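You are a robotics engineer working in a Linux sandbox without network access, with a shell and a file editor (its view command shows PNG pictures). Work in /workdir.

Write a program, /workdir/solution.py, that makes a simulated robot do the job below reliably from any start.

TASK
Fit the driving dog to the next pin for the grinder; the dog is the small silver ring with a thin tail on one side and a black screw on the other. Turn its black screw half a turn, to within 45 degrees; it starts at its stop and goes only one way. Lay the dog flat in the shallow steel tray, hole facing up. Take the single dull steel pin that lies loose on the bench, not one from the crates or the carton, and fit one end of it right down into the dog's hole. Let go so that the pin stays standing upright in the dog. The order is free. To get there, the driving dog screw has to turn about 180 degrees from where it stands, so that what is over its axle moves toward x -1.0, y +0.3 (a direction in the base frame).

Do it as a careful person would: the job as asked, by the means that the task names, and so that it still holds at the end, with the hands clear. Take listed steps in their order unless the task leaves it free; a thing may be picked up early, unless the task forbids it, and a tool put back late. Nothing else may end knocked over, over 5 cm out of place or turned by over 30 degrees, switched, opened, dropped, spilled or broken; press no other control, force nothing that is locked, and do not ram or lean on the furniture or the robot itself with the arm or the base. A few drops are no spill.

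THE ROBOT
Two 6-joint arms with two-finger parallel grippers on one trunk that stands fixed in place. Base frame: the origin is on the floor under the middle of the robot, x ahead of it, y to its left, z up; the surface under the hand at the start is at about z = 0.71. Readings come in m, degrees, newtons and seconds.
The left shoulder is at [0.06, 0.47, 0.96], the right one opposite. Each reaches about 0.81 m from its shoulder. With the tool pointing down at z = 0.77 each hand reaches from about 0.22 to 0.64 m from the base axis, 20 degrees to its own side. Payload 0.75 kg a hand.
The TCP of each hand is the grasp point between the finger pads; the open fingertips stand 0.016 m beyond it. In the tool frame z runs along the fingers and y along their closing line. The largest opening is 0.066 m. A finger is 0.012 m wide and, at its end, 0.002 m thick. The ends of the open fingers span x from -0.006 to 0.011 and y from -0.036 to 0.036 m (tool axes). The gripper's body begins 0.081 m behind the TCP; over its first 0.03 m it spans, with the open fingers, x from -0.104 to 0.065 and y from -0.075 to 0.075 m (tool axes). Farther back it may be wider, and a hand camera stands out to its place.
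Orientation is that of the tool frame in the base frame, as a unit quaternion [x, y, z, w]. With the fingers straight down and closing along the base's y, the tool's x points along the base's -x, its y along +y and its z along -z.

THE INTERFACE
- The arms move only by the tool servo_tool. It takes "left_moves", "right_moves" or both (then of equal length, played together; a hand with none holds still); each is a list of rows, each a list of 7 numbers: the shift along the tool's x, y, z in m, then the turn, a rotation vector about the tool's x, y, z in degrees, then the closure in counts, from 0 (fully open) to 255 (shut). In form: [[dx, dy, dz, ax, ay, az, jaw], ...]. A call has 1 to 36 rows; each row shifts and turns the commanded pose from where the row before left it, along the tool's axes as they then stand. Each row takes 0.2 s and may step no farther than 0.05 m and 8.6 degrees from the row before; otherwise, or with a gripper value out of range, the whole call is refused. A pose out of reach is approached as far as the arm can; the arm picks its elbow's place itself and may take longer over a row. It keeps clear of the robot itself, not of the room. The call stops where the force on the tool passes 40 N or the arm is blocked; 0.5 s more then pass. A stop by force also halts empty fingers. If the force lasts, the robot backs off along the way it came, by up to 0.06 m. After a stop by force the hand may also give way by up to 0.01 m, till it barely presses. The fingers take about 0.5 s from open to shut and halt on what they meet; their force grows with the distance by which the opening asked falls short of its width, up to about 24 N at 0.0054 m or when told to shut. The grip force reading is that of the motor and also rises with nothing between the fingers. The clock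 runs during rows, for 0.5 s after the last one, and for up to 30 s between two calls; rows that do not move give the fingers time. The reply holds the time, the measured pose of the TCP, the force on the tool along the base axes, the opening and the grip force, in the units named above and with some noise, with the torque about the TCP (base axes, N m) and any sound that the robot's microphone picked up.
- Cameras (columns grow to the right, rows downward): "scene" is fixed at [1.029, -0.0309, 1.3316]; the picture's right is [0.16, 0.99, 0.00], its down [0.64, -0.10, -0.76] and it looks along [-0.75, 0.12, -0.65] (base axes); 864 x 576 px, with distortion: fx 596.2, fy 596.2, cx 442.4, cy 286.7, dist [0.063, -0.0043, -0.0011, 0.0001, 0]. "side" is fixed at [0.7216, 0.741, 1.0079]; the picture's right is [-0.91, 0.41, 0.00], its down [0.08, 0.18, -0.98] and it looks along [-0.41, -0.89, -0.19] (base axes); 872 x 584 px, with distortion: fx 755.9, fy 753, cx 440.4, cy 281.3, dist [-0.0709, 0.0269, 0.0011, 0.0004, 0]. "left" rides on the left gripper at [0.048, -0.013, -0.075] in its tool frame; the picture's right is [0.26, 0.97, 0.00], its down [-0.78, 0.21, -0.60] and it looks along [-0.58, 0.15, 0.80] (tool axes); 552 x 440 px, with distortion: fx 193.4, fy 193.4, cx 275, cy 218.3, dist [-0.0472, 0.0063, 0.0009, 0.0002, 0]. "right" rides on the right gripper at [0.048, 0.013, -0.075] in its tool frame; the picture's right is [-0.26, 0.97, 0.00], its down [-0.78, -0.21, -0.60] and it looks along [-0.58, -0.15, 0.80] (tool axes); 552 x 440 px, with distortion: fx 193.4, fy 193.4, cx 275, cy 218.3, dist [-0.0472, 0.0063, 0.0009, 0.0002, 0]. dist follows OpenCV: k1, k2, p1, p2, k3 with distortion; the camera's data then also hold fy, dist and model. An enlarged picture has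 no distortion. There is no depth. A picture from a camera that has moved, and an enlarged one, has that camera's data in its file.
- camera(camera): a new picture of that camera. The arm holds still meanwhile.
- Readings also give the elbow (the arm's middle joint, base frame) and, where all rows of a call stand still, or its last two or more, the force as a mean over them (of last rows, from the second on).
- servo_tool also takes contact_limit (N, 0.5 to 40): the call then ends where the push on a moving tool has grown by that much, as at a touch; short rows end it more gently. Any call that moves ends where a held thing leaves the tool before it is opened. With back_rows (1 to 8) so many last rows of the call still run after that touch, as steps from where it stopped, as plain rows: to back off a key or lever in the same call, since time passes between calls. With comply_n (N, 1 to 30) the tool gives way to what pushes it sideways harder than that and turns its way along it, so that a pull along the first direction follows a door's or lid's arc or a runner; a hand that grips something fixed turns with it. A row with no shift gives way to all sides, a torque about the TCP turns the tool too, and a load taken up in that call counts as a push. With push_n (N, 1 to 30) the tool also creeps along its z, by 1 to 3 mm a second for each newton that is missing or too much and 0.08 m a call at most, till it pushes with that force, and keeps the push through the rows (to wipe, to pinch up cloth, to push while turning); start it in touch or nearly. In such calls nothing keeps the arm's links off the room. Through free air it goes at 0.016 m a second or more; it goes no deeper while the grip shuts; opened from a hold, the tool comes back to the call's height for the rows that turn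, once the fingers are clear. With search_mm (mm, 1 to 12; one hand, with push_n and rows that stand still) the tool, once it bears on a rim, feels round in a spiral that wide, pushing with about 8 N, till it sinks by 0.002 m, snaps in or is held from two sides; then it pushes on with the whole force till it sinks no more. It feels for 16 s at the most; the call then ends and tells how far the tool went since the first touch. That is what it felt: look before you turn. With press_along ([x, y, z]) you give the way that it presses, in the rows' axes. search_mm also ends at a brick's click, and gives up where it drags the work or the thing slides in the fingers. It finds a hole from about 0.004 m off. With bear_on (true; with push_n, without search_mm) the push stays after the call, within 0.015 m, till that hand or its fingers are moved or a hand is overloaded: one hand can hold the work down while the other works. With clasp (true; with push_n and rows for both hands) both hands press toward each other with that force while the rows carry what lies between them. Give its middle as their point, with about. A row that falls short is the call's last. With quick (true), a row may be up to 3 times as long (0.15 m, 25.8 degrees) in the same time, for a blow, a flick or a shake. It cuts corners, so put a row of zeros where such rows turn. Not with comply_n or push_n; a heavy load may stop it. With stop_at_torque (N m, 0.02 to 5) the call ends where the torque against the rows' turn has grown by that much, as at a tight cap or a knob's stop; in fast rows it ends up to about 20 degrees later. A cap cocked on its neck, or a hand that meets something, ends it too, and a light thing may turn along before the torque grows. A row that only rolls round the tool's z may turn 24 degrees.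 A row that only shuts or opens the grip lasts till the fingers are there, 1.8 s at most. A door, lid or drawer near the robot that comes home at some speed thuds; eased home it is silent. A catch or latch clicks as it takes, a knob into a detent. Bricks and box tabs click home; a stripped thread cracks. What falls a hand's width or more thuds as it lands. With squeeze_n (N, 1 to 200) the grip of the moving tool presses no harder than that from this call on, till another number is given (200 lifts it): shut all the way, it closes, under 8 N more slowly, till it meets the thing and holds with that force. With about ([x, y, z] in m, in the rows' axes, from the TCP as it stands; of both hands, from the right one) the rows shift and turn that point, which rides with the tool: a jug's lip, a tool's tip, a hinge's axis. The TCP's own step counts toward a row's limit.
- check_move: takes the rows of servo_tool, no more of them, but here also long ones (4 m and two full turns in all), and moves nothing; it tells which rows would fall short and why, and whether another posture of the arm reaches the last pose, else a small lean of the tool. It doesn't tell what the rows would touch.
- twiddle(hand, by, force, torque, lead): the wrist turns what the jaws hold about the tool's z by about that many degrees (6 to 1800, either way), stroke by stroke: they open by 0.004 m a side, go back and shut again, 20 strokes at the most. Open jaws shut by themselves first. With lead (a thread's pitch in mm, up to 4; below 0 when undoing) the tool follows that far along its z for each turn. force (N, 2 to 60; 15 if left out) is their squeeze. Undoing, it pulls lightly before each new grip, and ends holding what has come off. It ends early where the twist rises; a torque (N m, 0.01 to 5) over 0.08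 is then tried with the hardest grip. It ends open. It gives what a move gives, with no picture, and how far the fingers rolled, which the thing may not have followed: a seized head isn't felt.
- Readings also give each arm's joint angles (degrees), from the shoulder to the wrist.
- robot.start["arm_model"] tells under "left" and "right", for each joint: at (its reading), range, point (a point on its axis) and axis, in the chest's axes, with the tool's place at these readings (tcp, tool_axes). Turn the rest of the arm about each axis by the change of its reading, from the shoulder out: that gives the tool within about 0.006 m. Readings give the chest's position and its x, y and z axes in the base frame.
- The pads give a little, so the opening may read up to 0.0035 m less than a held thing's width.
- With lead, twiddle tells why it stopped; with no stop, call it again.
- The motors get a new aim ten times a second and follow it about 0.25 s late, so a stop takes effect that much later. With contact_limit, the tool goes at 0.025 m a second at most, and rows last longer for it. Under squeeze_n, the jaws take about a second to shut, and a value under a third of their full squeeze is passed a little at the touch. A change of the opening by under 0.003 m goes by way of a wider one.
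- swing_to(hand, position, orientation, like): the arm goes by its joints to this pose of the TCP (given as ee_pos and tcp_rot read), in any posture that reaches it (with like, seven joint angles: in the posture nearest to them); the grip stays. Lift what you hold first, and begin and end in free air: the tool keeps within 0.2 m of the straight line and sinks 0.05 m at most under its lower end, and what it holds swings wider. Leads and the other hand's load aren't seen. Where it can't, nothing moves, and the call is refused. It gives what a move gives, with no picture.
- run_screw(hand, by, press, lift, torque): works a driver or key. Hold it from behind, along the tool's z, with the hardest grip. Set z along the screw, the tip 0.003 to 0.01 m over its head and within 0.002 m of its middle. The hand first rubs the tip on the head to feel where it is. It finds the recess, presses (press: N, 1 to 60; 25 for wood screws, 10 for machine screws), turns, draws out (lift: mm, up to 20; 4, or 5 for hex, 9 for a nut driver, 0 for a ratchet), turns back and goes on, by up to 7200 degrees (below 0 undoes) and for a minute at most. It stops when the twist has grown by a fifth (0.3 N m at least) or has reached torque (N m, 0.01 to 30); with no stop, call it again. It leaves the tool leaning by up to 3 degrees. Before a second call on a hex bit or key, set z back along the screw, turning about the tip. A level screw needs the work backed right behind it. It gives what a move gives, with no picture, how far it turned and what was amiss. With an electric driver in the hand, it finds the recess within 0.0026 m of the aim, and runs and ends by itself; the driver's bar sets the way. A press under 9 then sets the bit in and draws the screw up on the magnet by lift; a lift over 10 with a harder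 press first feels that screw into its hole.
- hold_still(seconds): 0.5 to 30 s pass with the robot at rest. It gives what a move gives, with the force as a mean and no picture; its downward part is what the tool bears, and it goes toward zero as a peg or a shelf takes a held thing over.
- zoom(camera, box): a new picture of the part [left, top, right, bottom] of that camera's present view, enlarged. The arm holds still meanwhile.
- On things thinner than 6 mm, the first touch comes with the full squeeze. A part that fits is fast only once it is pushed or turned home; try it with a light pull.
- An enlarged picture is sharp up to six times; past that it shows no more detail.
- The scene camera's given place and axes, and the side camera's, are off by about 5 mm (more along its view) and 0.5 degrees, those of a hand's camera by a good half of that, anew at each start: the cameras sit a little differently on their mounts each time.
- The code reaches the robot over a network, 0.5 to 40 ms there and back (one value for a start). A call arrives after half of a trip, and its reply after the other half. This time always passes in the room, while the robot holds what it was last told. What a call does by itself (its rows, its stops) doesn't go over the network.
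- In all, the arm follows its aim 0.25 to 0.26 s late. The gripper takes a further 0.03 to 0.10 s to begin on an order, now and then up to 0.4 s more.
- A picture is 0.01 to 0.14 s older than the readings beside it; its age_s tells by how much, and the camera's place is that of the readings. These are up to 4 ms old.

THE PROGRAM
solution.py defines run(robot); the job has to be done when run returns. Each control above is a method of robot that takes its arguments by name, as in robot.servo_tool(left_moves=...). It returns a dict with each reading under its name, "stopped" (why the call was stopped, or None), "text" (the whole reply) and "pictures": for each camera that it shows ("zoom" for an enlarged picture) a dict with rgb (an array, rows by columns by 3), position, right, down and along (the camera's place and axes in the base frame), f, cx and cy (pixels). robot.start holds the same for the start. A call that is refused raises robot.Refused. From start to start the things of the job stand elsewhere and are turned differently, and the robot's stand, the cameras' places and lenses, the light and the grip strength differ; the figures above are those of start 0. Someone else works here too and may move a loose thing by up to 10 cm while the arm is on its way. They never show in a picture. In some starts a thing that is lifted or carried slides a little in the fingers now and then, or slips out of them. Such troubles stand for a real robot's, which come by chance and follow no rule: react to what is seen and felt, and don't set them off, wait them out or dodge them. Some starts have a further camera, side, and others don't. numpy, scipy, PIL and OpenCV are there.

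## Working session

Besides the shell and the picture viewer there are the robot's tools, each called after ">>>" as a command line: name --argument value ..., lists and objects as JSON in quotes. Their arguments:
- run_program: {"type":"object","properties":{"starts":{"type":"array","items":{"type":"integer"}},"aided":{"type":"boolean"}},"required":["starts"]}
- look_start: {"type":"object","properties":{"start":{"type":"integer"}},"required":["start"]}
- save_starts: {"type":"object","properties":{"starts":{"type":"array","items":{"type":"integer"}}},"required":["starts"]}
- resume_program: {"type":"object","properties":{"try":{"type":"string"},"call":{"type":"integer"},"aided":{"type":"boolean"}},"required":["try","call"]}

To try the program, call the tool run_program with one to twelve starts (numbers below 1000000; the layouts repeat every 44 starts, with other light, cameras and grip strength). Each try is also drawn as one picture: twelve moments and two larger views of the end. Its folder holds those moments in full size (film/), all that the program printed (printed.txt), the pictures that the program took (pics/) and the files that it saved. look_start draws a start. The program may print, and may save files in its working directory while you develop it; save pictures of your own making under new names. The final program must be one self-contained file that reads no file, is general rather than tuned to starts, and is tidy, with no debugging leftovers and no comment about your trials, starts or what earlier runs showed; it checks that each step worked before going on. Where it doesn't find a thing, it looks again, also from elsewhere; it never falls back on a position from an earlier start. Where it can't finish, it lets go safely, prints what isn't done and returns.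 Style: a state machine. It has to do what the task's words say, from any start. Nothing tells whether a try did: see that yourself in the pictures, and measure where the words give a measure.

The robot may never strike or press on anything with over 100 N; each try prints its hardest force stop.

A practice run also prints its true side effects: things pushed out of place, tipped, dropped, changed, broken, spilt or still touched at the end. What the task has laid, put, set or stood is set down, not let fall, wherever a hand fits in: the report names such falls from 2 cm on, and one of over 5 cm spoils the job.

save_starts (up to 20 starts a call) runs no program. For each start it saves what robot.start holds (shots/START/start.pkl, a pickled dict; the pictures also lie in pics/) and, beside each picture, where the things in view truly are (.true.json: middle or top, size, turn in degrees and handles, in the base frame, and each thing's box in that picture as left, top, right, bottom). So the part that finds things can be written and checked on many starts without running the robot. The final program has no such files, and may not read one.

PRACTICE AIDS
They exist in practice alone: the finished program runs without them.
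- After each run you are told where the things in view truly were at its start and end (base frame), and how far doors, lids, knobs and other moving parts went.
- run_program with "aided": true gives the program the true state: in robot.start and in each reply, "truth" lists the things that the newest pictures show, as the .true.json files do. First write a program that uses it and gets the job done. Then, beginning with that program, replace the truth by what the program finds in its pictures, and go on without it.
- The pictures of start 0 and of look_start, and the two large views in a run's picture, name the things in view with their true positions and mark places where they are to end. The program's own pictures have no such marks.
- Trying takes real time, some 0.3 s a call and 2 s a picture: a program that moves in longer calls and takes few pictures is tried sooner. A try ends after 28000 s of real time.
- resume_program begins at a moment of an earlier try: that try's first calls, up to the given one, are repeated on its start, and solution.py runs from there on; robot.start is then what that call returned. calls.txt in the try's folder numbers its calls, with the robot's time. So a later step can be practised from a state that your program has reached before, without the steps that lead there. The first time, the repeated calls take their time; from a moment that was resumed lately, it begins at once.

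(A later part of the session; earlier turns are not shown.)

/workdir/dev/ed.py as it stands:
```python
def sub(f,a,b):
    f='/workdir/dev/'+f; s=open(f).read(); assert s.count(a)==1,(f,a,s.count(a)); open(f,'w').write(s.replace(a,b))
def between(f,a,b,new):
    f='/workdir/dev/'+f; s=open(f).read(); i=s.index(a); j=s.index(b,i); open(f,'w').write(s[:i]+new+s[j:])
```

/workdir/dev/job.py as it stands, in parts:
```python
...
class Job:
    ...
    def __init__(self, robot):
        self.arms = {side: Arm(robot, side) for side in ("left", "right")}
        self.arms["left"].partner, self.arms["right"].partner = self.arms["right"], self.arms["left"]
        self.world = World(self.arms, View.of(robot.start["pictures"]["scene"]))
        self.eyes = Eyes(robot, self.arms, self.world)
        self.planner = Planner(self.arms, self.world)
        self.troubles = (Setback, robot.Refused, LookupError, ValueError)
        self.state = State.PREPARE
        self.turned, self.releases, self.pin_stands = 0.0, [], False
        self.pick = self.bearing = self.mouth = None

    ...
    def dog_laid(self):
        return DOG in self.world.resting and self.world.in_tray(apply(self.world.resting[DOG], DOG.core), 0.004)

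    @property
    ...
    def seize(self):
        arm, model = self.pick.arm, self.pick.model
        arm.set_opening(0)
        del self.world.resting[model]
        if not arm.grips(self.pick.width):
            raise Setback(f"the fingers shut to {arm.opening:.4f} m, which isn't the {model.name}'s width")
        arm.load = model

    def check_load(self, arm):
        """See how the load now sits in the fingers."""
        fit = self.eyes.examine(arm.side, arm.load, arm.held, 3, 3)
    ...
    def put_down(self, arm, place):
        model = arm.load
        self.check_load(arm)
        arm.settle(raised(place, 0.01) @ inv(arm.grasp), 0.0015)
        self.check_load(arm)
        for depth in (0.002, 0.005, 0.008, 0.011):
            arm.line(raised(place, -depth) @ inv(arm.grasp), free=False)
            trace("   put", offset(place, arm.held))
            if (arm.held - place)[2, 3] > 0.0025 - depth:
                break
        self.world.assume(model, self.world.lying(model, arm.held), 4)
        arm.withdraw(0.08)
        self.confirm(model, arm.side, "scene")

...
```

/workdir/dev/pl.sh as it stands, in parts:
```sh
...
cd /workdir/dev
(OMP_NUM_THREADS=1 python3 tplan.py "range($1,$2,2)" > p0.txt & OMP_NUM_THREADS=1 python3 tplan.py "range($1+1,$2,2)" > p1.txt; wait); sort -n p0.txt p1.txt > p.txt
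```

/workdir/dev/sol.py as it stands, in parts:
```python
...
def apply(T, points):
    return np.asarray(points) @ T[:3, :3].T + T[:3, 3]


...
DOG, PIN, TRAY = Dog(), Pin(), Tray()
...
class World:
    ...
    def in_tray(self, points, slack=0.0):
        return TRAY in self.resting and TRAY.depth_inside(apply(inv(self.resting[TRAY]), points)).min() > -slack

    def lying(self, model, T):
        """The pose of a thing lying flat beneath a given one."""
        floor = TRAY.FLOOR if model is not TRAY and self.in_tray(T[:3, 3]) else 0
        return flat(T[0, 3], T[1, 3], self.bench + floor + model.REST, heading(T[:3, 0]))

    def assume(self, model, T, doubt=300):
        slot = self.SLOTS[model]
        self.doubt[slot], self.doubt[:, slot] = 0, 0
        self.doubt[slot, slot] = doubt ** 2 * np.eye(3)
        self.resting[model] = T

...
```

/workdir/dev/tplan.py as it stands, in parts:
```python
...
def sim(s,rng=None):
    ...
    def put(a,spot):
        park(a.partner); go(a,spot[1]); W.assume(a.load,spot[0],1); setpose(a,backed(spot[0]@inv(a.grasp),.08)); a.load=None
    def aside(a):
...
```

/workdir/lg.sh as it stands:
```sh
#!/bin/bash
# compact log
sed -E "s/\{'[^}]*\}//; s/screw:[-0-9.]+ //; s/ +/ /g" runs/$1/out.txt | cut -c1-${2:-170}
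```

>>> run_program --starts '[112,113,114,115,116,117,118,119,120,121,122,123]'

```text
start 112: the program ran to its end; ended at 300 s after 126 calls; force stops 0; side effects: none; picture: runs/051_start112/film.png
truly, at the start (base frame, m): driving dog screw middle [0.372, -0.05, 0.717], turned to 0.0 degrees (shut 0.0, open 450.0); driving dog middle [0.407, -0.079, 0.717], turned 140.0 degrees; steel tray top [0.593, -0.062, 0.713], turned -150.0 degrees; unground steel pin middle [0.393, -0.271, 0.716], turned 77.0 degrees; driving dog bore top [0.394, -0.068, 0.71], turned 120.0 degrees; steel tray middle [0.593, -0.062, 0.722], turned -150.0 degrees; tool drawer middle [0.465, -0.3, 0.607], slid to 0.0 (shut 0.0, open 0.3); supplies drawer middle [0.465, 0.2, 0.607], slid to 0.0 (shut 0.0, open 0.3)
truly, at the end (base frame, m): driving dog screw middle [0.608, -0.067, 0.721], turned to 180.8 degrees (shut 0.0, open 450.0); driving dog middle [0.568, -0.087, 0.721], turned 27.0 degrees; steel tray top [0.593, -0.062, 0.713], turned -151.0 degrees; unground steel pin middle [0.582, -0.08, 0.789], turned 103.0 degrees; driving dog bore top [0.583, -0.08, 0.714], turned 7.0 degrees; grey pin crate middle [0.718, 0.539, 0.858], turned 97.0 degrees; ground steel pin middle [0.727, 0.504, 0.822], turned -173.0 degrees; ground steel pin middle [0.726, 0.516, 0.822], turned -173.0 degrees; ground steel pin middle [0.722, 0.528, 0.822], turned -173.0 degrees; ground steel pin middle [0.723, 0.547, 0.832], turned 7.0 degrees; ground steel pin middle [0.721, 0.559, 0.832], turned 7.0 degrees; ground steel pin middle [0.723, 0.541, 0.822], turned -173.0 degrees; ground steel pin middle [0.718, 0.571, 0.832], turned -173.0 degrees; ground steel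 pin middle [0.718, 0.584, 0.832], turned -173.0 degrees; ground steel pin middle [0.714, 0.595, 0.832], turned -173.0 degrees; ground steel pin middle [0.713, 0.608, 0.832], turned -173.0 degrees
truly, parts that move: driving dog screw turns from 0 (shut) to 450 (open) degrees: 0 at the start, 0 to 180.8 on the way, 180.8 at the end; tool drawer slides from 0 (shut) to 300 (open) mm: 0 at the start, 0 to 0 on the way, 0 at the end; supplies drawer slides from 0 (shut) to 300 (open) mm: 0 at the start, 0 to 0 on the way, 0 at the end; screw tip slides from 0 (shut) to 1 (open) mm: 0.5 at the start, 0.5 to 0.5 on the way, 0.5 at the end; comparator plunger slides from 0 (shut) to 5 (open) mm: -0 at the start, -0 to -0 on the way, -0 at the end; comparator arm turns from 0 (shut) to 100 (open) degrees: 100 at the start, 100 to 100 on the way, 100 at the end; comparator needle turns from -140 (shut) to 140 (open) degrees: -135 at the start, -135 to -135 on the way, -135 at the end
Done: the screw is turned by 180 degrees and the pin stands in the dog, in the tray.

start 113: the program ran to its end; ended at 456 s after 191 calls; force stops 0; side effects: none; picture: runs/051_start113/film.png
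truly, at the start (base frame, m): driving dog screw middle [0.517, -0.006, 0.717], turned to 0.0 degrees (shut 0.0, open 450.0); driving dog middle [0.53, -0.049, 0.717], turned 107.0 degrees; steel tray top [0.586, -0.27, 0.713], turned -180.0 degrees; unground steel pin middle [0.369, -0.192, 0.716], turned -8.0 degrees; driving dog bore top [0.525, -0.033, 0.71], turned 87.0 degrees; steel tray middle [0.586, -0.27, 0.722], turned -180.0 degrees; red reject bin middle [0.417, -0.545, 0.772], turned -135.0 degrees; index card middle [0.658, -0.46, 0.711], turned -135.0 degrees; rubber stamp middle [0.764, -0.368, 0.749], turned 45.0 degrees; tool drawer middle [0.47, -0.188, 0.607], slid to 0.0 (shut 0.0, open 0.3); ink pad middle [0.601, -0.629, 0.718], turned 135.0 degrees; paint brush middle [0.764, -0.523, 0.718], turned -137.0 degrees
truly, at the end (base frame, m): driving dog screw middle [0.561, -0.232, 0.721], turned to 180.8 degrees (shut 0.0, open 450.0); driving dog middle [0.546, -0.274, 0.721], turned 70.0 degrees; steel tray top [0.586, -0.269, 0.713], turned -180.0 degrees; unground steel pin middle [0.552, -0.259, 0.789], turned -114.0 degrees; driving dog bore top [0.552, -0.259, 0.714], turned 50.0 degrees; red reject bin middle [0.417, -0.545, 0.772], turned -135.0 degrees; steel tray middle [0.586, -0.269, 0.722], turned -180.0 degrees; index card middle [0.658, -0.46, 0.711], turned -135.0 degrees; ink pad middle [0.601, -0.629, 0.718], turned 135.0 degrees; rubber stamp middle [0.764, -0.368, 0.749], turned 45.0 degrees
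truly, parts that move: driving dog screw turns from 0 (shut) to 450 (open) degrees: 0 at the start, 0 to 180.8 on the way, 180.8 at the end; tool drawer slides from 0 (shut) to 300 (open) mm: 0 at the start, 0 to 0 on the way, 0 at the end; supplies drawer slides from 0 (shut) to 300 (open) mm: 0 at the start, 0 to 0 on the way, 0 at the end; screw tip slides from 0 (shut) to 1 (open) mm: 0.5 at the start, 0.5 to 0.5 on the way, 0.5 at the end
REACH: the dog doesn't show where it was
OFFER_SCREW: the right arm was stopped: stopped in row 20 (right hand): the held thing left the tool; the commanded pose is now the measured one
SEAT: the pin has not gone down the hole
Done: the screw is turned by 180 degrees and the pin stands in the dog, in the tray.

start 114: the program ran to its end; ended at 426 s after 185 calls; force stops 0; side effects: none; picture: runs/051_start114/film.png
truly, at the start (base frame, m): driving dog screw middle [0.428, 0.051, 0.717], turned to 0.0 degrees (shut 0.0, open 450.0); driving dog middle [0.403, 0.013, 0.717], turned 57.0 degrees; steel tray top [0.577, -0.013, 0.713], turned 164.0 degrees; unground steel pin middle [0.332, -0.22, 0.716], turned 99.0 degrees; driving dog bore top [0.412, 0.027, 0.71], turned 37.0 degrees; steel tray middle [0.577, -0.013, 0.722], turned 164.0 degrees; supplies drawer middle [0.465, 0.35, 0.607], slid to 0.0 (shut 0.0, open 0.3); tool drawer middle [0.465, -0.15, 0.607], slid to 0.0 (shut 0.0, open 0.3)
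truly, at the end (base frame, m): driving dog screw middle [0.586, -0.001, 0.721], turned to 180.9 degrees (shut 0.0, open 450.0); driving dog middle [0.542, -0.012, 0.721], turned 13.0 degrees; steel tray top [0.577, -0.013, 0.713], turned 164.0 degrees; unground steel pin middle [0.558, -0.008, 0.789], turned -165.0 degrees; driving dog bore top [0.558, -0.008, 0.714], turned -7.0 degrees; red reject bin middle [0.68, -0.44, 0.772], turned -90.0 degrees; grey pin crate middle [0.718, 0.689, 0.858], turned 97.0 degrees; ground steel pin middle [0.726, 0.666, 0.822], turned -173.0 degrees
truly, parts that move: driving dog screw turns from 0 (shut) to 450 (open) degrees: 0 at the start, 0 to 180.9 on the way, 180.9 at the end; supplies drawer slides from 0 (shut) to 300 (open) mm: 0 at the start, 0 to 0 on the way, 0 at the end; tool drawer slides from 0 (shut) to 300 (open) mm: 0 at the start, 0 to 0 on the way, 0 at the end; screw tip slides from 0 (shut) to 1 (open) mm: 0.5 at the start, 0.5 to 0.5 on the way, 0.5 at the end; comparator arm turns from 0 (shut) to 100 (open) degrees: 100 at the start, 100 to 100 on the way, 100 at the end
GRIP: the dog doesn't show where it was
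Done: the screw is turned by 181 degrees and the pin stands in the dog, in the tray.

start 115: the program ran to its end; ended at 357 s after 149 calls; force stops 0; side effects: none; picture: runs/051_start115/film.png
truly, at the start (base frame, m): driving dog screw middle [0.349, -0.146, 0.717], turned to 0.0 degrees (shut 0.0, open 450.0); driving dog middle [0.305, -0.136, 0.717], turned -13.0 degrees; steel tray top [0.557, -0.15, 0.713], turned -179.0 degrees; unground steel pin middle [0.411, -0.233, 0.716], turned 104.0 degrees; driving dog bore top [0.321, -0.14, 0.71], turned -33.0 degrees; steel tray middle [0.557, -0.15, 0.722], turned -179.0 degrees; tool drawer middle [0.465, -0.2, 0.607], slid to 0.0 (shut 0.0, open 0.3); spanner middle [0.33, -0.28, 0.588], turned 93.0 degrees; insulating tape middle [0.34, 0.32, 0.593], turned 90.0 degrees
truly, at the end (base frame, m): driving dog screw middle [0.567, -0.155, 0.721], turned to 180.7 degrees (shut 0.0, open 450.0); driving dog middle [0.522, -0.162, 0.721], turned 9.0 degrees; steel tray top [0.557, -0.15, 0.713], turned -179.0 degrees; unground steel pin middle [0.539, -0.16, 0.789], turned -178.0 degrees; driving dog bore top [0.539, -0.16, 0.714], turned -11.0 degrees; red reject bin middle [0.68, -0.49, 0.772], turned -90.0 degrees; grey pin crate middle [0.718, 0.639, 0.858], turned 97.0 degrees; steel tray middle [0.557, -0.15, 0.722], turned -179.0 degrees
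truly, parts that move: driving dog screw turns from 0 (shut) to 450 (open) degrees: 0 at the start, 0 to 180.7 on the way, 180.7 at the end; tool drawer slides from 0 (shut) to 300 (open) mm: 0 at the start, 0 to 0 on the way, 0 at the end; supplies drawer slides from 0 (shut) to 300 (open) mm: 0 at the start, 0 to 0 on the way, 0 at the end; screw tip slides from 0 (shut) to 1 (open) mm: 0.5 at the start, 0.5 to 0.5 on the way, 0.5 at the end; comparator plunger slides from 0 (shut) to 5 (open) mm: -0 at the start, -0 to -0 on the way, -0 at the end
Done: the screw is turned by 180 degrees and the pin stands in the dog, in the tray.

start 116: the program ran to its end; ended at 300 s after 122 calls; force stops 0; side effects: none; picture: runs/051_start116/film.png
truly, at the start (base frame, m): driving dog screw middle [0.358, 0.059, 0.717], turned to 0.0 degrees (shut 0.0, open 450.0); driving dog middle [0.369, 0.015, 0.717], turned 104.0 degrees; steel tray top [0.549, -0.011, 0.713], turned -112.0 degrees; unground steel pin middle [0.328, -0.134, 0.716], turned 39.0 degrees; driving dog bore top [0.365, 0.031, 0.71], turned 84.0 degrees; comparator plunger middle [0.811, 0.18, 0.879], slid to -0.0 (shut 0.0, open 0.005); steel tray middle [0.549, -0.011, 0.722], turned -112.0 degrees; comparator arm middle [0.87, 0.18, 0.867], turned to 100.0 degrees (shut 0.0, open 100.0); comparator needle middle [0.876, 0.188, 0.878], turned to -135.0 degrees (shut -140.0, open 140.0); rubber stamp middle [0.7, -0.02, 0.749], turned 90.0 degrees; tool drawer middle [0.365, -0.1, 0.607], slid to 0.0 (shut 0.0, open 0.3)
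truly, at the end (base frame, m): driving dog screw middle [0.561, -0.027, 0.721], turned to 181.3 degrees (shut 0.0, open 450.0); driving dog middle [0.523, -0.051, 0.721], turned 32.0 degrees; steel tray top [0.549, -0.011, 0.713], turned -112.0 degrees; unground steel pin middle [0.537, -0.042, 0.789], turned 97.0 degrees; driving dog bore top [0.537, -0.042, 0.714], turned 12.0 degrees; red reject bin middle [0.58, -0.39, 0.772], turned -90.0 degrees; grey pin crate middle [0.618, 0.739, 0.858], turned 97.0 degrees; ground steel pin middle [0.622, 0.728, 0.822], turned -173.0 degrees; ground steel pin middle [0.623, 0.747, 0.832], turned 7.0 degrees; ground steel pin middle [0.623, 0.741, 0.822], turned -173.0 degrees
truly, parts that move: driving dog screw turns from 0 (shut) to 450 (open) degrees: 0 at the start, 0 to 181.3 on the way, 181.3 at the end; comparator plunger slides from 0 (shut) to 5 (open) mm: -0 at the start, -0 to -0 on the way, -0 at the end; comparator arm turns from 0 (shut) to 100 (open) degrees: 100 at the start, 100 to 100 on the way, 100 at the end; comparator needle turns from -140 (shut) to 140 (open) degrees: -135 at the start, -135 to -135 on the way, -135 at the end; tool drawer slides from 0 (shut) to 300 (open) mm: 0 at the start, 0 to 0 on the way, 0 at the end; screw tip slides from 0 (shut) to 1 (open) mm: 0.5 at the start, 0.5 to 0.5 on the way, 0.5 at the end
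Done: the screw is turned by 180 degrees and the pin stands in the dog, in the tray.

start 117: the program ran to its end; ended at 348 s after 145 calls; force stops 0; side effects: none; picture: runs/051_start117/film.png
truly, at the start (base frame, m): driving dog screw middle [0.304, 0.037, 0.717], turned to 0.0 degrees (shut 0.0, open 450.0); driving dog middle [0.26, 0.031, 0.717], turned 7.0 degrees; steel tray top [0.486, -0.046, 0.713], turned 145.0 degrees; unground steel pin middle [0.338, -0.168, 0.716], turned -84.0 degrees; driving dog bore top [0.276, 0.033, 0.71], turned -13.0 degrees; steel tray middle [0.486, -0.046, 0.722], turned 145.0 degrees; supplies drawer middle [0.415, 0.35, 0.607], slid to 0.0 (shut 0.0, open 0.3); tool drawer middle [0.415, -0.15, 0.607], slid to 0.0 (shut 0.0, open 0.3); rubber stamp middle [0.75, -0.07, 0.749], turned 90.0 degrees
truly, at the end (base frame, m): driving dog screw middle [0.488, -0.061, 0.721], turned to 181.2 degrees (shut 0.0, open 450.0); driving dog middle [0.449, -0.039, 0.721], turned -29.0 degrees; steel tray top [0.486, -0.046, 0.713], turned 145.0 degrees; unground steel pin middle [0.463, -0.047, 0.789], turned 117.0 degrees; driving dog bore top [0.463, -0.047, 0.714], turned -49.0 degrees; red reject bin middle [0.63, -0.44, 0.772], turned -90.0 degrees; grey pin crate middle [0.668, 0.689, 0.858], turned 97.0 degrees
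truly, parts that move: driving dog screw turns from 0 (shut) to 450 (open) degrees: 0 at the start, 0 to 181.4 on the way, 181.2 at the end; supplies drawer slides from 0 (shut) to 300 (open) mm: 0 at the start, 0 to 0 on the way, 0 at the end; tool drawer slides from 0 (shut) to 300 (open) mm: 0 at the start, 0 to 0 on the way, 0 at the end; screw tip slides from 0 (shut) to 1 (open) mm: 0.5 at the start, 0.5 to 0.5 on the way, 0.5 at the end; comparator plunger slides from 0 (shut) to 5 (open) mm: -0 at the start, -0 to -0 on the way, -0 at the end
Done: the screw is turned by 180 degrees and the pin stands in the dog, in the tray.

start 118: the program ran to its end; ended at 392 s after 164 calls; force stops 0; side effects: none; picture: runs/051_start118/film.png
truly, at the start (base frame, m): driving dog screw middle [0.373, 0.045, 0.717], turned to 0.0 degrees (shut 0.0, open 450.0); driving dog middle [0.417, 0.055, 0.717], turned -168.0 degrees; steel tray top [0.648, 0.069, 0.713], turned 122.0 degrees; unground steel pin middle [0.497, -0.155, 0.716], turned 7.0 degrees; driving dog bore top [0.401, 0.051, 0.71], turned 172.0 degrees; steel tray middle [0.648, 0.069, 0.722], turned 122.0 degrees; tool drawer middle [0.565, -0.1, 0.607], slid to 0.0 (shut 0.0, open 0.3)
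truly, at the end (base frame, m): driving dog screw middle [0.628, 0.07, 0.721], turned to 181.2 degrees (shut 0.0, open 450.0); driving dog middle [0.593, 0.098, 0.721], turned -39.0 degrees; steel tray top [0.648, 0.069, 0.713], turned 122.0 degrees; unground steel pin middle [0.606, 0.088, 0.789], turned 140.0 degrees; driving dog bore top [0.606, 0.088, 0.714], turned -59.0 degrees; red reject bin middle [0.78, -0.39, 0.772], turned -90.0 degrees
truly, parts that move: driving dog screw turns from 0 (shut) to 450 (open) degrees: 0 at the start, 0 to 181.2 on the way, 181.2 at the end; tool drawer slides from 0 (shut) to 300 (open) mm: 0 at the start, 0 to 0 on the way, 0 at the end; supplies drawer slides from 0 (shut) to 300 (open) mm: 0 at the start, 0 to 0 on the way, 0 at the end; screw tip slides from 0 (shut) to 1 (open) mm: 0.5 at the start, 0.5 to 0.5 on the way, 0.5 at the end
Done: the screw is turned by 180 degrees and the pin stands in the dog, in the tray.

start 119: the program ran to its end; ended at 342 s after 142 calls; force stops 0; side effects: none; picture: runs/051_start119/film.png
truly, at the start (base frame, m): driving dog screw middle [0.44, 0.037, 0.717], turned to 0.0 degrees (shut 0.0, open 450.0); driving dog middle [0.439, 0.081, 0.717], turned -88.0 degrees; steel tray top [0.548, -0.116, 0.713], turned 137.0 degrees; unground steel pin middle [0.354, -0.111, 0.716], turned 77.0 degrees; driving dog bore top [0.439, 0.065, 0.71], turned -108.0 degrees; steel tray middle [0.548, -0.116, 0.722], turned 137.0 degrees; tool drawer middle [0.465, -0.15, 0.607], slid to 0.0 (shut 0.0, open 0.3); supplies drawer middle [0.465, 0.35, 0.607], slid to 0.0 (shut 0.0, open 0.3)
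truly, at the end (base frame, m): driving dog screw middle [0.565, -0.095, 0.721], turned to 180.7 degrees (shut 0.0, open 450.0); driving dog middle [0.53, -0.066, 0.721], turned -40.0 degrees; steel tray top [0.548, -0.116, 0.713], turned 137.0 degrees; unground steel pin middle [0.543, -0.076, 0.789], turned 144.0 degrees; driving dog bore top [0.543, -0.076, 0.714], turned -60.0 degrees; red reject bin middle [0.68, -0.44, 0.772], turned -90.0 degrees; grey pin crate middle [0.718, 0.689, 0.858], turned 97.0 degrees
truly, parts that move: driving dog screw turns from 0 (shut) to 450 (open) degrees: 0 at the start, 0 to 180.7 on the way, 180.7 at the end; tool drawer slides from 0 (shut) to 300 (open) mm: 0 at the start, 0 to 0 on the way, 0 at the end; supplies drawer slides from 0 (shut) to 300 (open) mm: 0 at the start, 0 to 0 on the way, 0 at the end; comparator plunger slides from 0 (shut) to 5 (open) mm: -0 at the start, -0 to -0 on the way, -0 at the end; screw tip slides from 0 (shut) to 1 (open) mm: 0.5 at the start, 0.5 to 0.5 on the way, 0.5 at the end
GRIP: the dog doesn't show where it was
Done: the screw is turned by 180 degrees and the pin stands in the dog, in the tray.

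start 120: the program ran to its end; ended at 350 s after 148 calls; force stops 0; side effects: none; picture: runs/051_start120/film.png
truly, at the start (base frame, m): driving dog screw middle [0.415, 0.096, 0.717], turned to 0.0 degrees (shut 0.0, open 450.0); driving dog middle [0.455, 0.074, 0.717], turned 152.0 degrees; steel tray top [0.632, 0.137, 0.713], turned 36.0 degrees; unground steel pin middle [0.355, -0.096, 0.716], turned -97.0 degrees; driving dog bore top [0.44, 0.082, 0.71], turned 132.0 degrees; steel tray middle [0.632, 0.137, 0.722], turned 36.0 degrees; tool drawer middle [0.465, 0.0, 0.607], slid to 0.0 (shut 0.0, open 0.3)
truly, at the end (base frame, m): driving dog screw middle [0.645, 0.128, 0.721], turned to 178.5 degrees (shut 0.0, open 450.0); driving dog middle [0.6, 0.125, 0.721], turned 4.0 degrees; steel tray top [0.632, 0.137, 0.713], turned 36.0 degrees; unground steel pin middle [0.616, 0.126, 0.789], turned -9.0 degrees; driving dog bore top [0.616, 0.126, 0.714], turned -16.0 degrees; red reject bin middle [0.68, -0.29, 0.772], turned -90.0 degrees
truly, parts that move: driving dog screw turns from 0 (shut) to 450 (open) degrees: 0 at the start, 0 to 178.5 on the way, 178.5 at the end; tool drawer slides from 0 (shut) to 300 (open) mm: 0 at the start, 0 to 0 on the way, 0 at the end; supplies drawer slides from 0 (shut) to 300 (open) mm: 0 at the start, 0 to 0 on the way, 0 at the end; screw tip slides from 0 (shut) to 1 (open) mm: 0.5 at the start, 0.5 to 0.5 on the way, 0.5 at the end; comparator plunger slides from 0 (shut) to 5 (open) mm: -0 at the start, -0 to -0 on the way, -0 at the end; comparator arm turns from 0 (shut) to 100 (open) degrees: 100 at the start, 100 to 100 on the way, 100 at the end
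Done: the screw is turned by 180 degrees and the pin stands in the dog, in the tray.

start 121: the program ran to its end; ended at 359 s after 151 calls; force stops 0; side effects: none; picture: runs/051_start121/film.png
truly, at the start (base frame, m): driving dog screw middle [0.448, 0.054, 0.717], turned to 0.0 degrees (shut 0.0, open 450.0); driving dog middle [0.453, 0.098, 0.717], turned -96.0 degrees; steel tray top [0.576, 0.331, 0.713], turned -45.0 degrees; unground steel pin middle [0.458, -0.047, 0.716], turned 30.0 degrees; driving dog bore top [0.451, 0.082, 0.71], turned -116.0 degrees; steel tray middle [0.576, 0.331, 0.722], turned -45.0 degrees; rubber stamp middle [0.721, 0.339, 0.749], turned 135.0 degrees; comparator arm middle [0.7, 0.601, 0.867], turned to 100.0 degrees (shut 0.0, open 100.0); index card middle [0.813, 0.233, 0.711], turned -45.0 degrees; tool drawer middle [0.541, 0.046, 0.607], slid to 0.0 (shut 0.0, open 0.3)
truly, at the end (base frame, m): driving dog screw middle [0.593, 0.308, 0.721], turned to 181.4 degrees (shut 0.0, open 450.0); driving dog middle [0.565, 0.344, 0.721], turned -52.0 degrees; steel tray top [0.576, 0.331, 0.713], turned -45.0 degrees; unground steel pin middle [0.575, 0.331, 0.789], turned -151.0 degrees; driving dog bore top [0.575, 0.331, 0.714], turned -72.0 degrees; steel tray middle [0.576, 0.331, 0.722], turned -45.0 degrees; comparator arm middle [0.7, 0.601, 0.867], turned to 100.0 degrees (shut 0.0, open 100.0); rubber stamp middle [0.721, 0.339, 0.749], turned 135.0 degrees
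truly, parts that move: driving dog screw turns from 0 (shut) to 450 (open) degrees: 0 at the start, 0 to 181.4 on the way, 181.4 at the end; comparator arm turns from 0 (shut) to 100 (open) degrees: 100 at the start, 100 to 100 on the way, 100 at the end; tool drawer slides from 0 (shut) to 300 (open) mm: 0 at the start, 0 to 0 on the way, 0 at the end; screw tip slides from 0 (shut) to 1 (open) mm: 0.5 at the start, 0.5 to 0.5 on the way, 0.5 at the end; degreaser spray bottle trigger turns from 0 (shut) to 20 (open) degrees: -0 at the start, -0 to -0 on the way, -0 at the end
Done: the screw is turned by 181 degrees and the pin stands in the dog, in the tray.

start 122: the program ran to its end; ended at 381 s after 161 calls; force stops 0; side effects: none; picture: runs/051_start122/film.png
truly, at the start (base frame, m): driving dog screw middle [0.366, -0.01, 0.717], turned to 0.0 degrees (shut 0.0, open 450.0); driving dog middle [0.393, -0.046, 0.717], turned 127.0 degrees; steel tray top [0.619, -0.092, 0.713], turned -88.0 degrees; unground steel pin middle [0.345, -0.134, 0.716], turned 158.0 degrees; driving dog bore top [0.383, -0.033, 0.71], turned 107.0 degrees; steel tray middle [0.619, -0.092, 0.722], turned -88.0 degrees; tool drawer middle [0.415, -0.15, 0.607], slid to 0.0 (shut 0.0, open 0.3); red reject bin middle [0.63, -0.44, 0.772], turned -90.0 degrees; supplies drawer middle [0.415, 0.35, 0.607], slid to 0.0 (shut 0.0, open 0.3); index card middle [0.74, -0.21, 0.711], turned -90.0 degrees; rubber stamp middle [0.75, -0.07, 0.749], turned 90.0 degrees
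truly, at the end (base frame, m): driving dog screw middle [0.637, -0.07, 0.721], turned to 180.5 degrees (shut 0.0, open 450.0); driving dog middle [0.606, -0.103, 0.721], turned 47.0 degrees; steel tray top [0.619, -0.092, 0.713], turned -88.0 degrees; unground steel pin middle [0.617, -0.091, 0.789], turned -22.0 degrees; driving dog bore top [0.618, -0.091, 0.714], turned 27.0 degrees; red reject bin middle [0.63, -0.44, 0.772], turned -90.0 degrees; grey pin crate middle [0.668, 0.689, 0.858], turned 97.0 degrees
truly, parts that move: driving dog screw turns from 0 (shut) to 450 (open) degrees: 0 at the start, 0 to 180.5 on the way, 180.5 at the end; tool drawer slides from 0 (shut) to 300 (open) mm: 0 at the start, 0 to 0 on the way, 0 at the end; supplies drawer slides from 0 (shut) to 300 (open) mm: 0 at the start, 0 to 0 on the way, 0 at the end; comparator arm turns from 0 (shut) to 100 (open) degrees: 100 at the start, 100 to 100 on the way, 100 at the end; degreaser spray bottle trigger turns from 0 (shut) to 20 (open) degrees: -0 at the start, -0 to -0 on the way, -0 at the end; screw tip slides from 0 (shut) to 1 (open) mm: 0.5 at the start, 0.5 to 0.5 on the way, 0.5 at the end; comparator plunger slides from 0 (shut) to 5 (open) mm: -0 at the start, -0 to -0 on the way, -0 at the end
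GRIP: the right arm was stopped: stopped in row 8 (right hand): the held thing left the tool; the commanded pose is now the measured one
OFFER_SCREW: the right arm was stopped: stopped in row 11 (right hand): the held thing left the tool; the commanded pose is now the measured one
Done: the screw is turned by 180 degrees and the pin stands in the dog, in the tray.

start 123: the program ran to its end; ended at 303 s after 124 calls; force stops 0; side effects: none; picture: runs/051_start123/film.png
truly, at the start (base frame, m): driving dog screw middle [0.268, -0.019, 0.717], turned to 0.0 degrees (shut 0.0, open 450.0); driving dog middle [0.27, -0.063, 0.717], turned 93.0 degrees; steel tray top [0.577, -0.047, 0.713], turned -9.0 degrees; unground steel pin middle [0.29, -0.257, 0.716], turned -170.0 degrees; driving dog bore top [0.269, -0.047, 0.71], turned 73.0 degrees; steel tray middle [0.577, -0.047, 0.722], turned -9.0 degrees; red reject bin middle [0.63, -0.49, 0.772], turned -90.0 degrees; tool drawer middle [0.415, -0.2, 0.607], slid to 0.0 (shut 0.0, open 0.3); supplies drawer middle [0.415, 0.3, 0.607], slid to 0.0 (shut 0.0, open 0.3); index card middle [0.74, -0.26, 0.711], turned -90.0 degrees; rubber stamp middle [0.75, -0.12, 0.749], turned 90.0 degrees
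truly, at the end (base frame, m): driving dog screw middle [0.588, -0.053, 0.721], turned to 181.1 degrees (shut 0.0, open 450.0); driving dog middle [0.543, -0.055, 0.721], turned 2.0 degrees; steel tray top [0.577, -0.047, 0.713], turned -9.0 degrees; unground steel pin middle [0.559, -0.054, 0.789], turned 163.0 degrees; driving dog bore top [0.559, -0.054, 0.714], turned -18.0 degrees; red reject bin middle [0.63, -0.49, 0.772], turned -90.0 degrees; grey pin crate middle [0.668, 0.639, 0.858], turned 97.0 degrees; lower grey crate middle [0.668, 0.639, 0.761], turned 97.0 degrees
truly, parts that move: driving dog screw turns from 0 (shut) to 450 (open) degrees: 0 at the start, 0 to 181.1 on the way, 181.1 at the end; tool drawer slides from 0 (shut) to 300 (open) mm: 0 at the start, 0 to 0 on the way, 0 at the end; supplies drawer slides from 0 (shut) to 300 (open) mm: 0 at the start, 0 to 0 on the way, 0 at the end; comparator plunger slides from 0 (shut) to 5 (open) mm: -0 at the start, -0 to -0 on the way, -0 at the end; comparator arm turns from 0 (shut) to 100 (open) degrees: 100 at the start, 100 to 100 on the way, 100 at the end; screw tip slides from 0 (shut) to 1 (open) mm: 0.5 at the start, 0.5 to 0.5 on the way, 0.5 at the end
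Done: the screw is turned by 180 degrees and the pin stands in the dog, in the tray.
```

```bash
cd /workdir; grep -l BUG runs/051_*/out.txt; ./lg.sh 051_start113 170 | sed -n '/== AIM_PIN/,$p' | grep -v "  sight\| sight" | head -110
```

```text
== AIM_PIN c=109 t=254 [0.0659, 0.0112] 
 travel right [ 34.97 33.9 110.13 55.35 -30.71 -45.58] miss [-0.08 0.02 0.07 -0.05 0.11 -0.02]
 travel left [55.59 36.21 64.05 -2.44 44.56 -1.52] miss [-0.01 -0.07 0.05 0.03 0.45 -0.28]
 [37] left tray q=0.57 seen=0.93 off [-1. -5.5 1.3 -0.8 -0.8 0.9]
 [38] left dog q=0.72 seen=0.99 off [ 0.3 -2.6 0.1 -0.5 -0.2 0.6]
 [39] scene dog q=0.75 seen=0.94 off [ 2. -0.8 2.3 0. -0.5 -0.4]
 [40] right pin q=0.79 seen=0.88 off [ 0.4 -0.2 -1. 0.2 -1.3 0.3]
== LINE_UP c=118 t=271 [0.0659, 0.0112] 
 [41] scene stick q=0.86 seen=0.39 off [-2.7 1.3 -0.7 -0.6 1.5 -0.2]
 [42] scene ring q=0.73 seen=0.96 off [ 0.9 -0.3 1.6 0.1 -0.5 -0.3]
 [43] left stick q=0.89 seen=0.37 off [-0.7 -0.9 -1.9 -1.1 1.1 -0.1]
 [44] left ring q=0.72 seen=0.97 off [ 0.4 -1.3 -0.4 -0.4 -0.1 0.1]
 gauge [-3.93 0.29 27.34] shift [-3.92 0.36 0.93] res [0.06 0.01 0.13 0. ] lean [1.04 1. ] [ 0. -0.03]
 [45] scene stick q=0.91 seen=0.39 off [-0.2 -0.1 0. 0. -0.2 0. ]
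 [46] scene ring q=0.73 seen=0.91 off [ 1. -0.4 1.8 0. -0.5 -0.3]
 [47] left stick q=0.90 seen=0.33 off [ 0.2 -0. -0.1 -0.1 -0.1 0. ]
 [48] left ring q=0.73 seen=0.90 off [ 0.8 -1.6 -0.4 -0.4 -0. 0.1]
 [49] right stick q=0.67 seen=0.45 off [ 1.4 -1.1 -0.3 1. -0.3 -0.1]
 [50] right ring q=0.66 seen=0.67 off [ 0.8 -0.3 0.6 -0.2 -0.2 0. ]
 gauge [-2.15 -2.08 11.72] shift [-0.01 0.19 0.21] res [ 0.12 -0.33 0.13 0.09 0.17 0.44] lean [ 0.86 -0.98] [ 0.01 0.03 -0.04]
== ENTER c=127 t=287 [0.0659, 0.0112] 
 hover (-3.1 -0.3 4.4|14 0) 
 rub -2.5 0 14 (-3.1 0.2 0.2|14 -0) 
 rub -1.5 0 14 (-2.1 0.3 -0.2|14 0) 
 rub -0.5 0 14 (-2.2 0.4 -2.0|14 -0) 
 rub 0.5 0 14 (0.4 0.3 -1.9|14 0) 
 rub -0.5 1 14 (-3.0 1.6 -3.8|14 -0) 
== SEAT c=135 t=313 [0.0659, 0.0112] 
 rub 0 0 11 (-1.2 1.7 -5.7|11 -0) 
 rub 0 0 8 (0.8 0.9 -4.3|8 0) 
 rub 0 0 5 (0.8 0.7 -3.7|5 0) 
 rub 0 0 3 (0.4 1.7 -3.5|3 -0) 
 rub 0 0 1 (-0.1 1.1 -3.4|1 0) 
 rub 0 0 0 (0.6 1.1 -3.1|0 0) 
 rub 0 0 -1.5 (-0.0 1.1 -3.0|-1 -0) 
 rub 0 0 0 (-0.7 0.1 -2.6|0 -0) 
 rub 0 0 1.5 (-1.8 0.1 -3.7|2 -0) 
 rub 0 0 0 (0.9 0.3 -2.3|-0 -0) 
SETBACK SEAT the pin has not gone down the hole 
== RECOVER c=145 t=339 [0.0659, 0.0112] 
== SURVEY c=146 t=341 [0.0659, 0.0112] 
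== CHOOSE c=146 t=341 [0.0659, 0.0112] 
== AIM_PIN c=146 t=341 [0.0659, 0.0112] 
 travel left [10. 5. 85. 0. 85. 0.] miss [ 0. 0.31 0.01 0.1 0. -0.1 ]
 travel right [ 35.26 33.59 111.06 54.42 -31.73 -44.37] miss [-0. 0.06 -0.13 0.08 -0.07 -0.03]
 travel left [55.96 35.89 64.43 -2.55 44.05 -1.25] miss [ 0.1 -0.25 0.13 -0.46 -0.09 0.35]
 [51] left tray q=0.55 seen=0.93 off [ 2.2 -2.5 -2.7 -0.5 -0.6 0.7]
 [52] left dog q=0.72 seen=1.00 off [ 0.8 -1.7 0.1 -0.3 -0.2 1.2]
 [53] scene dog q=0.75 seen=0.94 off [ 0.7 -0.8 1.5 0. -0.4 0.5]
 [54] right pin q=0.73 seen=0.89 off [-2.4 -0.2 -0.1 0.3 -2.4 0.5]
== LINE_UP c=156 t=358 [0.0659, 0.0112] 
 [55] scene stick q=0.95 seen=0.38 off [-3. 1.9 -0.5 -0.8 1.7 -0.3]
 [56] scene ring q=0.73 seen=0.97 off [ 0.7 -0.4 1.3 0. -0.4 0.3]
 [57] left stick q=0.88 seen=0.37 off [-0.6 -0.8 -1.8 -1.2 1.2 -0.1]
 [58] left ring q=0.72 seen=0.95 off [ 0.7 -1.3 -0.9 -0.4 -0.1 0.6]
 [59] right stick q=0.72 seen=0.48 off [-0.6 1.4 0.2 -0.2 1.1 -0.2]
 [60] right ring q=0.68 seen=0.54 off [ 0.9 -1. 0.4 -0.4 -0. 0.6]
 gauge [-5.89 1.51 26.75] shift [-4.64 1.18 1.8 ] res [ 0.1 -0.57 0.08 0.05 0.2 0.53] lean [2.18 0.21] [-0.05 0.02 -0.04]
 [61] scene stick q=0.85 seen=0.41 off [ 0.1 -0. -0. -0.3 -0.3 0.1]
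 [62] scene ring q=0.74 seen=0.91 off [ 0.6 -0.4 1.3 0.1 -0.4 0.2]
 [63] left stick q=0.89 seen=0.34 off [-0.2 -0.1 -0.1 0.2 0. -0. ]
 [64] left ring q=0.73 seen=0.88 off [ 0.6 -1.1 -0.7 -0.3 -0.1 0.8]
 [65] right stick q=0.62 seen=0.45 off [ 0.7 -0.2 -0.5 0.2 0.2 -0.1]
 [66] right ring q=0.67 seen=0.66 off [ 0.9 -0.7 0.9 -0.4 -0. 0.6]
 gauge [-1.33 -2.07 12.02] shift [ 0.11 -0.09 -0.4 ] res [-0.03 -0.28 -0.11 -0.08 0.08 0.12] lean [ 0.05 -0.16] [-0.05 -0.04 -0.01]
== ENTER c=165 t=378 [0.0659, 0.0112] 
 hover (-2.8 -0.2 4.2|14 -0) 
 rub -2.5 0 14 (-3.4 0.3 0.4|14 -0) 
 rub -1.5 0 14 (-3.9 0.6 -2.5|14 -0) 
 rub -0.5 0 14 (-2.0 0.0 -3.7|14 0) 
== SEAT c=172 t=400 [0.0659, 0.0112] 
 rub 0 0 11 (-0.6 1.3 -4.9|11 0) 
 rub 0 0 8 (-0.4 1.3 -6.4|8 -0) 
 rub 0 0 5 (0.1 1.1 -7.3|5 -0) 
 rub 0 0 3 (0.2 1.4 -9.6|3 -0) 
 rub 0 0 1 (-1.2 0.7 -12.0|1 -0) 
 rub 0 0 0 (0.6 0.7 -12.5|0 0) 
 [67] scene stick q=0.50 seen=0.78 off [ 1.7 -1.6 1.4 0.6 1.6 -0. ]
 [68] scene ring q=0.81 seen=0.91 off [ 0.6 -0.3 2.3 0.2 -0.5 9. ]
 [69] left stick q=0.74 seen=0.65 off [ 2.1 -2.9 -0.6 -0.7 -0.1 -0. ]
 [70] left ring q=0.67 seen=0.89 off [ 0.4 -2.2 -1.8 -0.1 -0.2 9.6]
 [71] right stick q=0.62 seen=0.63 off [ 3.4 -1.1 1.5 0.2 -0.2 0. ]
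 [72] right ring q=0.52 seen=0.93 off [ 0.7 -0.2 1. -0.6 -0.4 9.9]
 gauge [ 1.49 -0.91 136.74] shift [ 1.96 -1.83 -0.76] res [ 0.04 -0.46 -0.03 0.2 0.39 0.83] lean [ 0.5 -0.23] [-0.04 -0.03 -0.02]
== RELEASE c=181 t=416 [0.0659, 0.0112] 
== INSPECT c=184 t=432 [0.0659, 0.0659] 
 [73] scene stick q=0.66 seen=0.80 off [-2.4 0.4 1.3 0.8 2.1 0. ]
 [74] scene ring q=0.82 seen=0.91 off [ 0.9 -0.6 2.4 0.4 -0.5 9. ]
 [75] left stick q=0.72 seen=0.74 off [ 1.5 -2.8 0.2 -0.9 -0.8 -0. ]
 [76] left ring q=0.67 seen=0.89 off [ 0.7 -2.4 -1.9 -0.1 -0.2 9.6]
 [77] right stick q=0.69 seen=0.75 off [-0.6 0. 2.2 -0.3 -0.6 -0. ]
 [78] right ring q=0.50 seen=0.94 off [ 2.2 -0.5 0.4 0.3 0.3 9.3]
 gauge [ -0.44 -0.26 136.82] shift [-0.44 -0.26 0.82] res [ 0.08 -0.5 0.01 -0.01 0.77 1.69] lean [-0.38 0.2 ] [-0.18 -0.07 -0.14]
 stands [ 0.06 -0.52 0.83 -0.2 -0.38 -0. ]
== FINISH c=187 t=432 [0.0659, 0.0659] 
bias [array([-1.7 , 0.26, -0.49, 3.56, 2.06, -0.71]), array([-0.79, -0.14, 0.15, 1.99, -1.45, -2.53])] 0.7094576498613131
 travel left [10. 5. 85. 0. 85. 0.] miss [-0.15 0.3 -0.36 0.27 0.13 -0.3 ]
 travel right [10. 5. 85. 0. 85. 0.] miss [ 0.04 0.09 0.16 -0.18 -0.12 0.2 ]
```

```bash
cd /workdir/dev; python3 - <<'E'
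from ed import *
sub('job.py','''        self.turned, self.releases, self.pin_stands = 0.0, [], False
''','''        self.turned, self.set_down, self.releases, self.pin_stands = 0.0, set(), [], False
''')
sub('job.py','''        return DOG in self.world.resting and self.world.in_tray(apply(self.world.resting[DOG], DOG.core), 0.004)
''','''        dog = self.world.resting.get(DOG)
        return DOG in self.set_down and dog is not None and self.world.in_tray(apply(dog, DOG.core), 0.004)
''')
sub('job.py','''        arm.load = model

''','''        arm.load = model
        self.set_down.discard(model)

''')
sub('job.py','''        self.world.assume(model, self.world.lying(model, arm.held), 4)
''','''        self.set_down.add(model)
        self.world.assume(model, self.world.lying(model, arm.held), 4)
''')
sub('tplan.py','''.08)); a.load=None''','''.08)); J.set_down.add(a.load); a.load=None''')
E
python3 build.py; python3 tplan.py "[1]"
```

```text
 1 bins1 | r:dog c4.9 tilt40 lean0 [z0.07 dq19] meet(0.48,-0.14,0.07,y110,p15,r-90)c2.8 [z0.09 dq38] laid | r:pin c6.1 tilt-30 lean0 [z0.13 dq105] ins c4.4 a-30 skew0 rel66 q2 46 q5 42 37 view d0.46 az-38 2s
```

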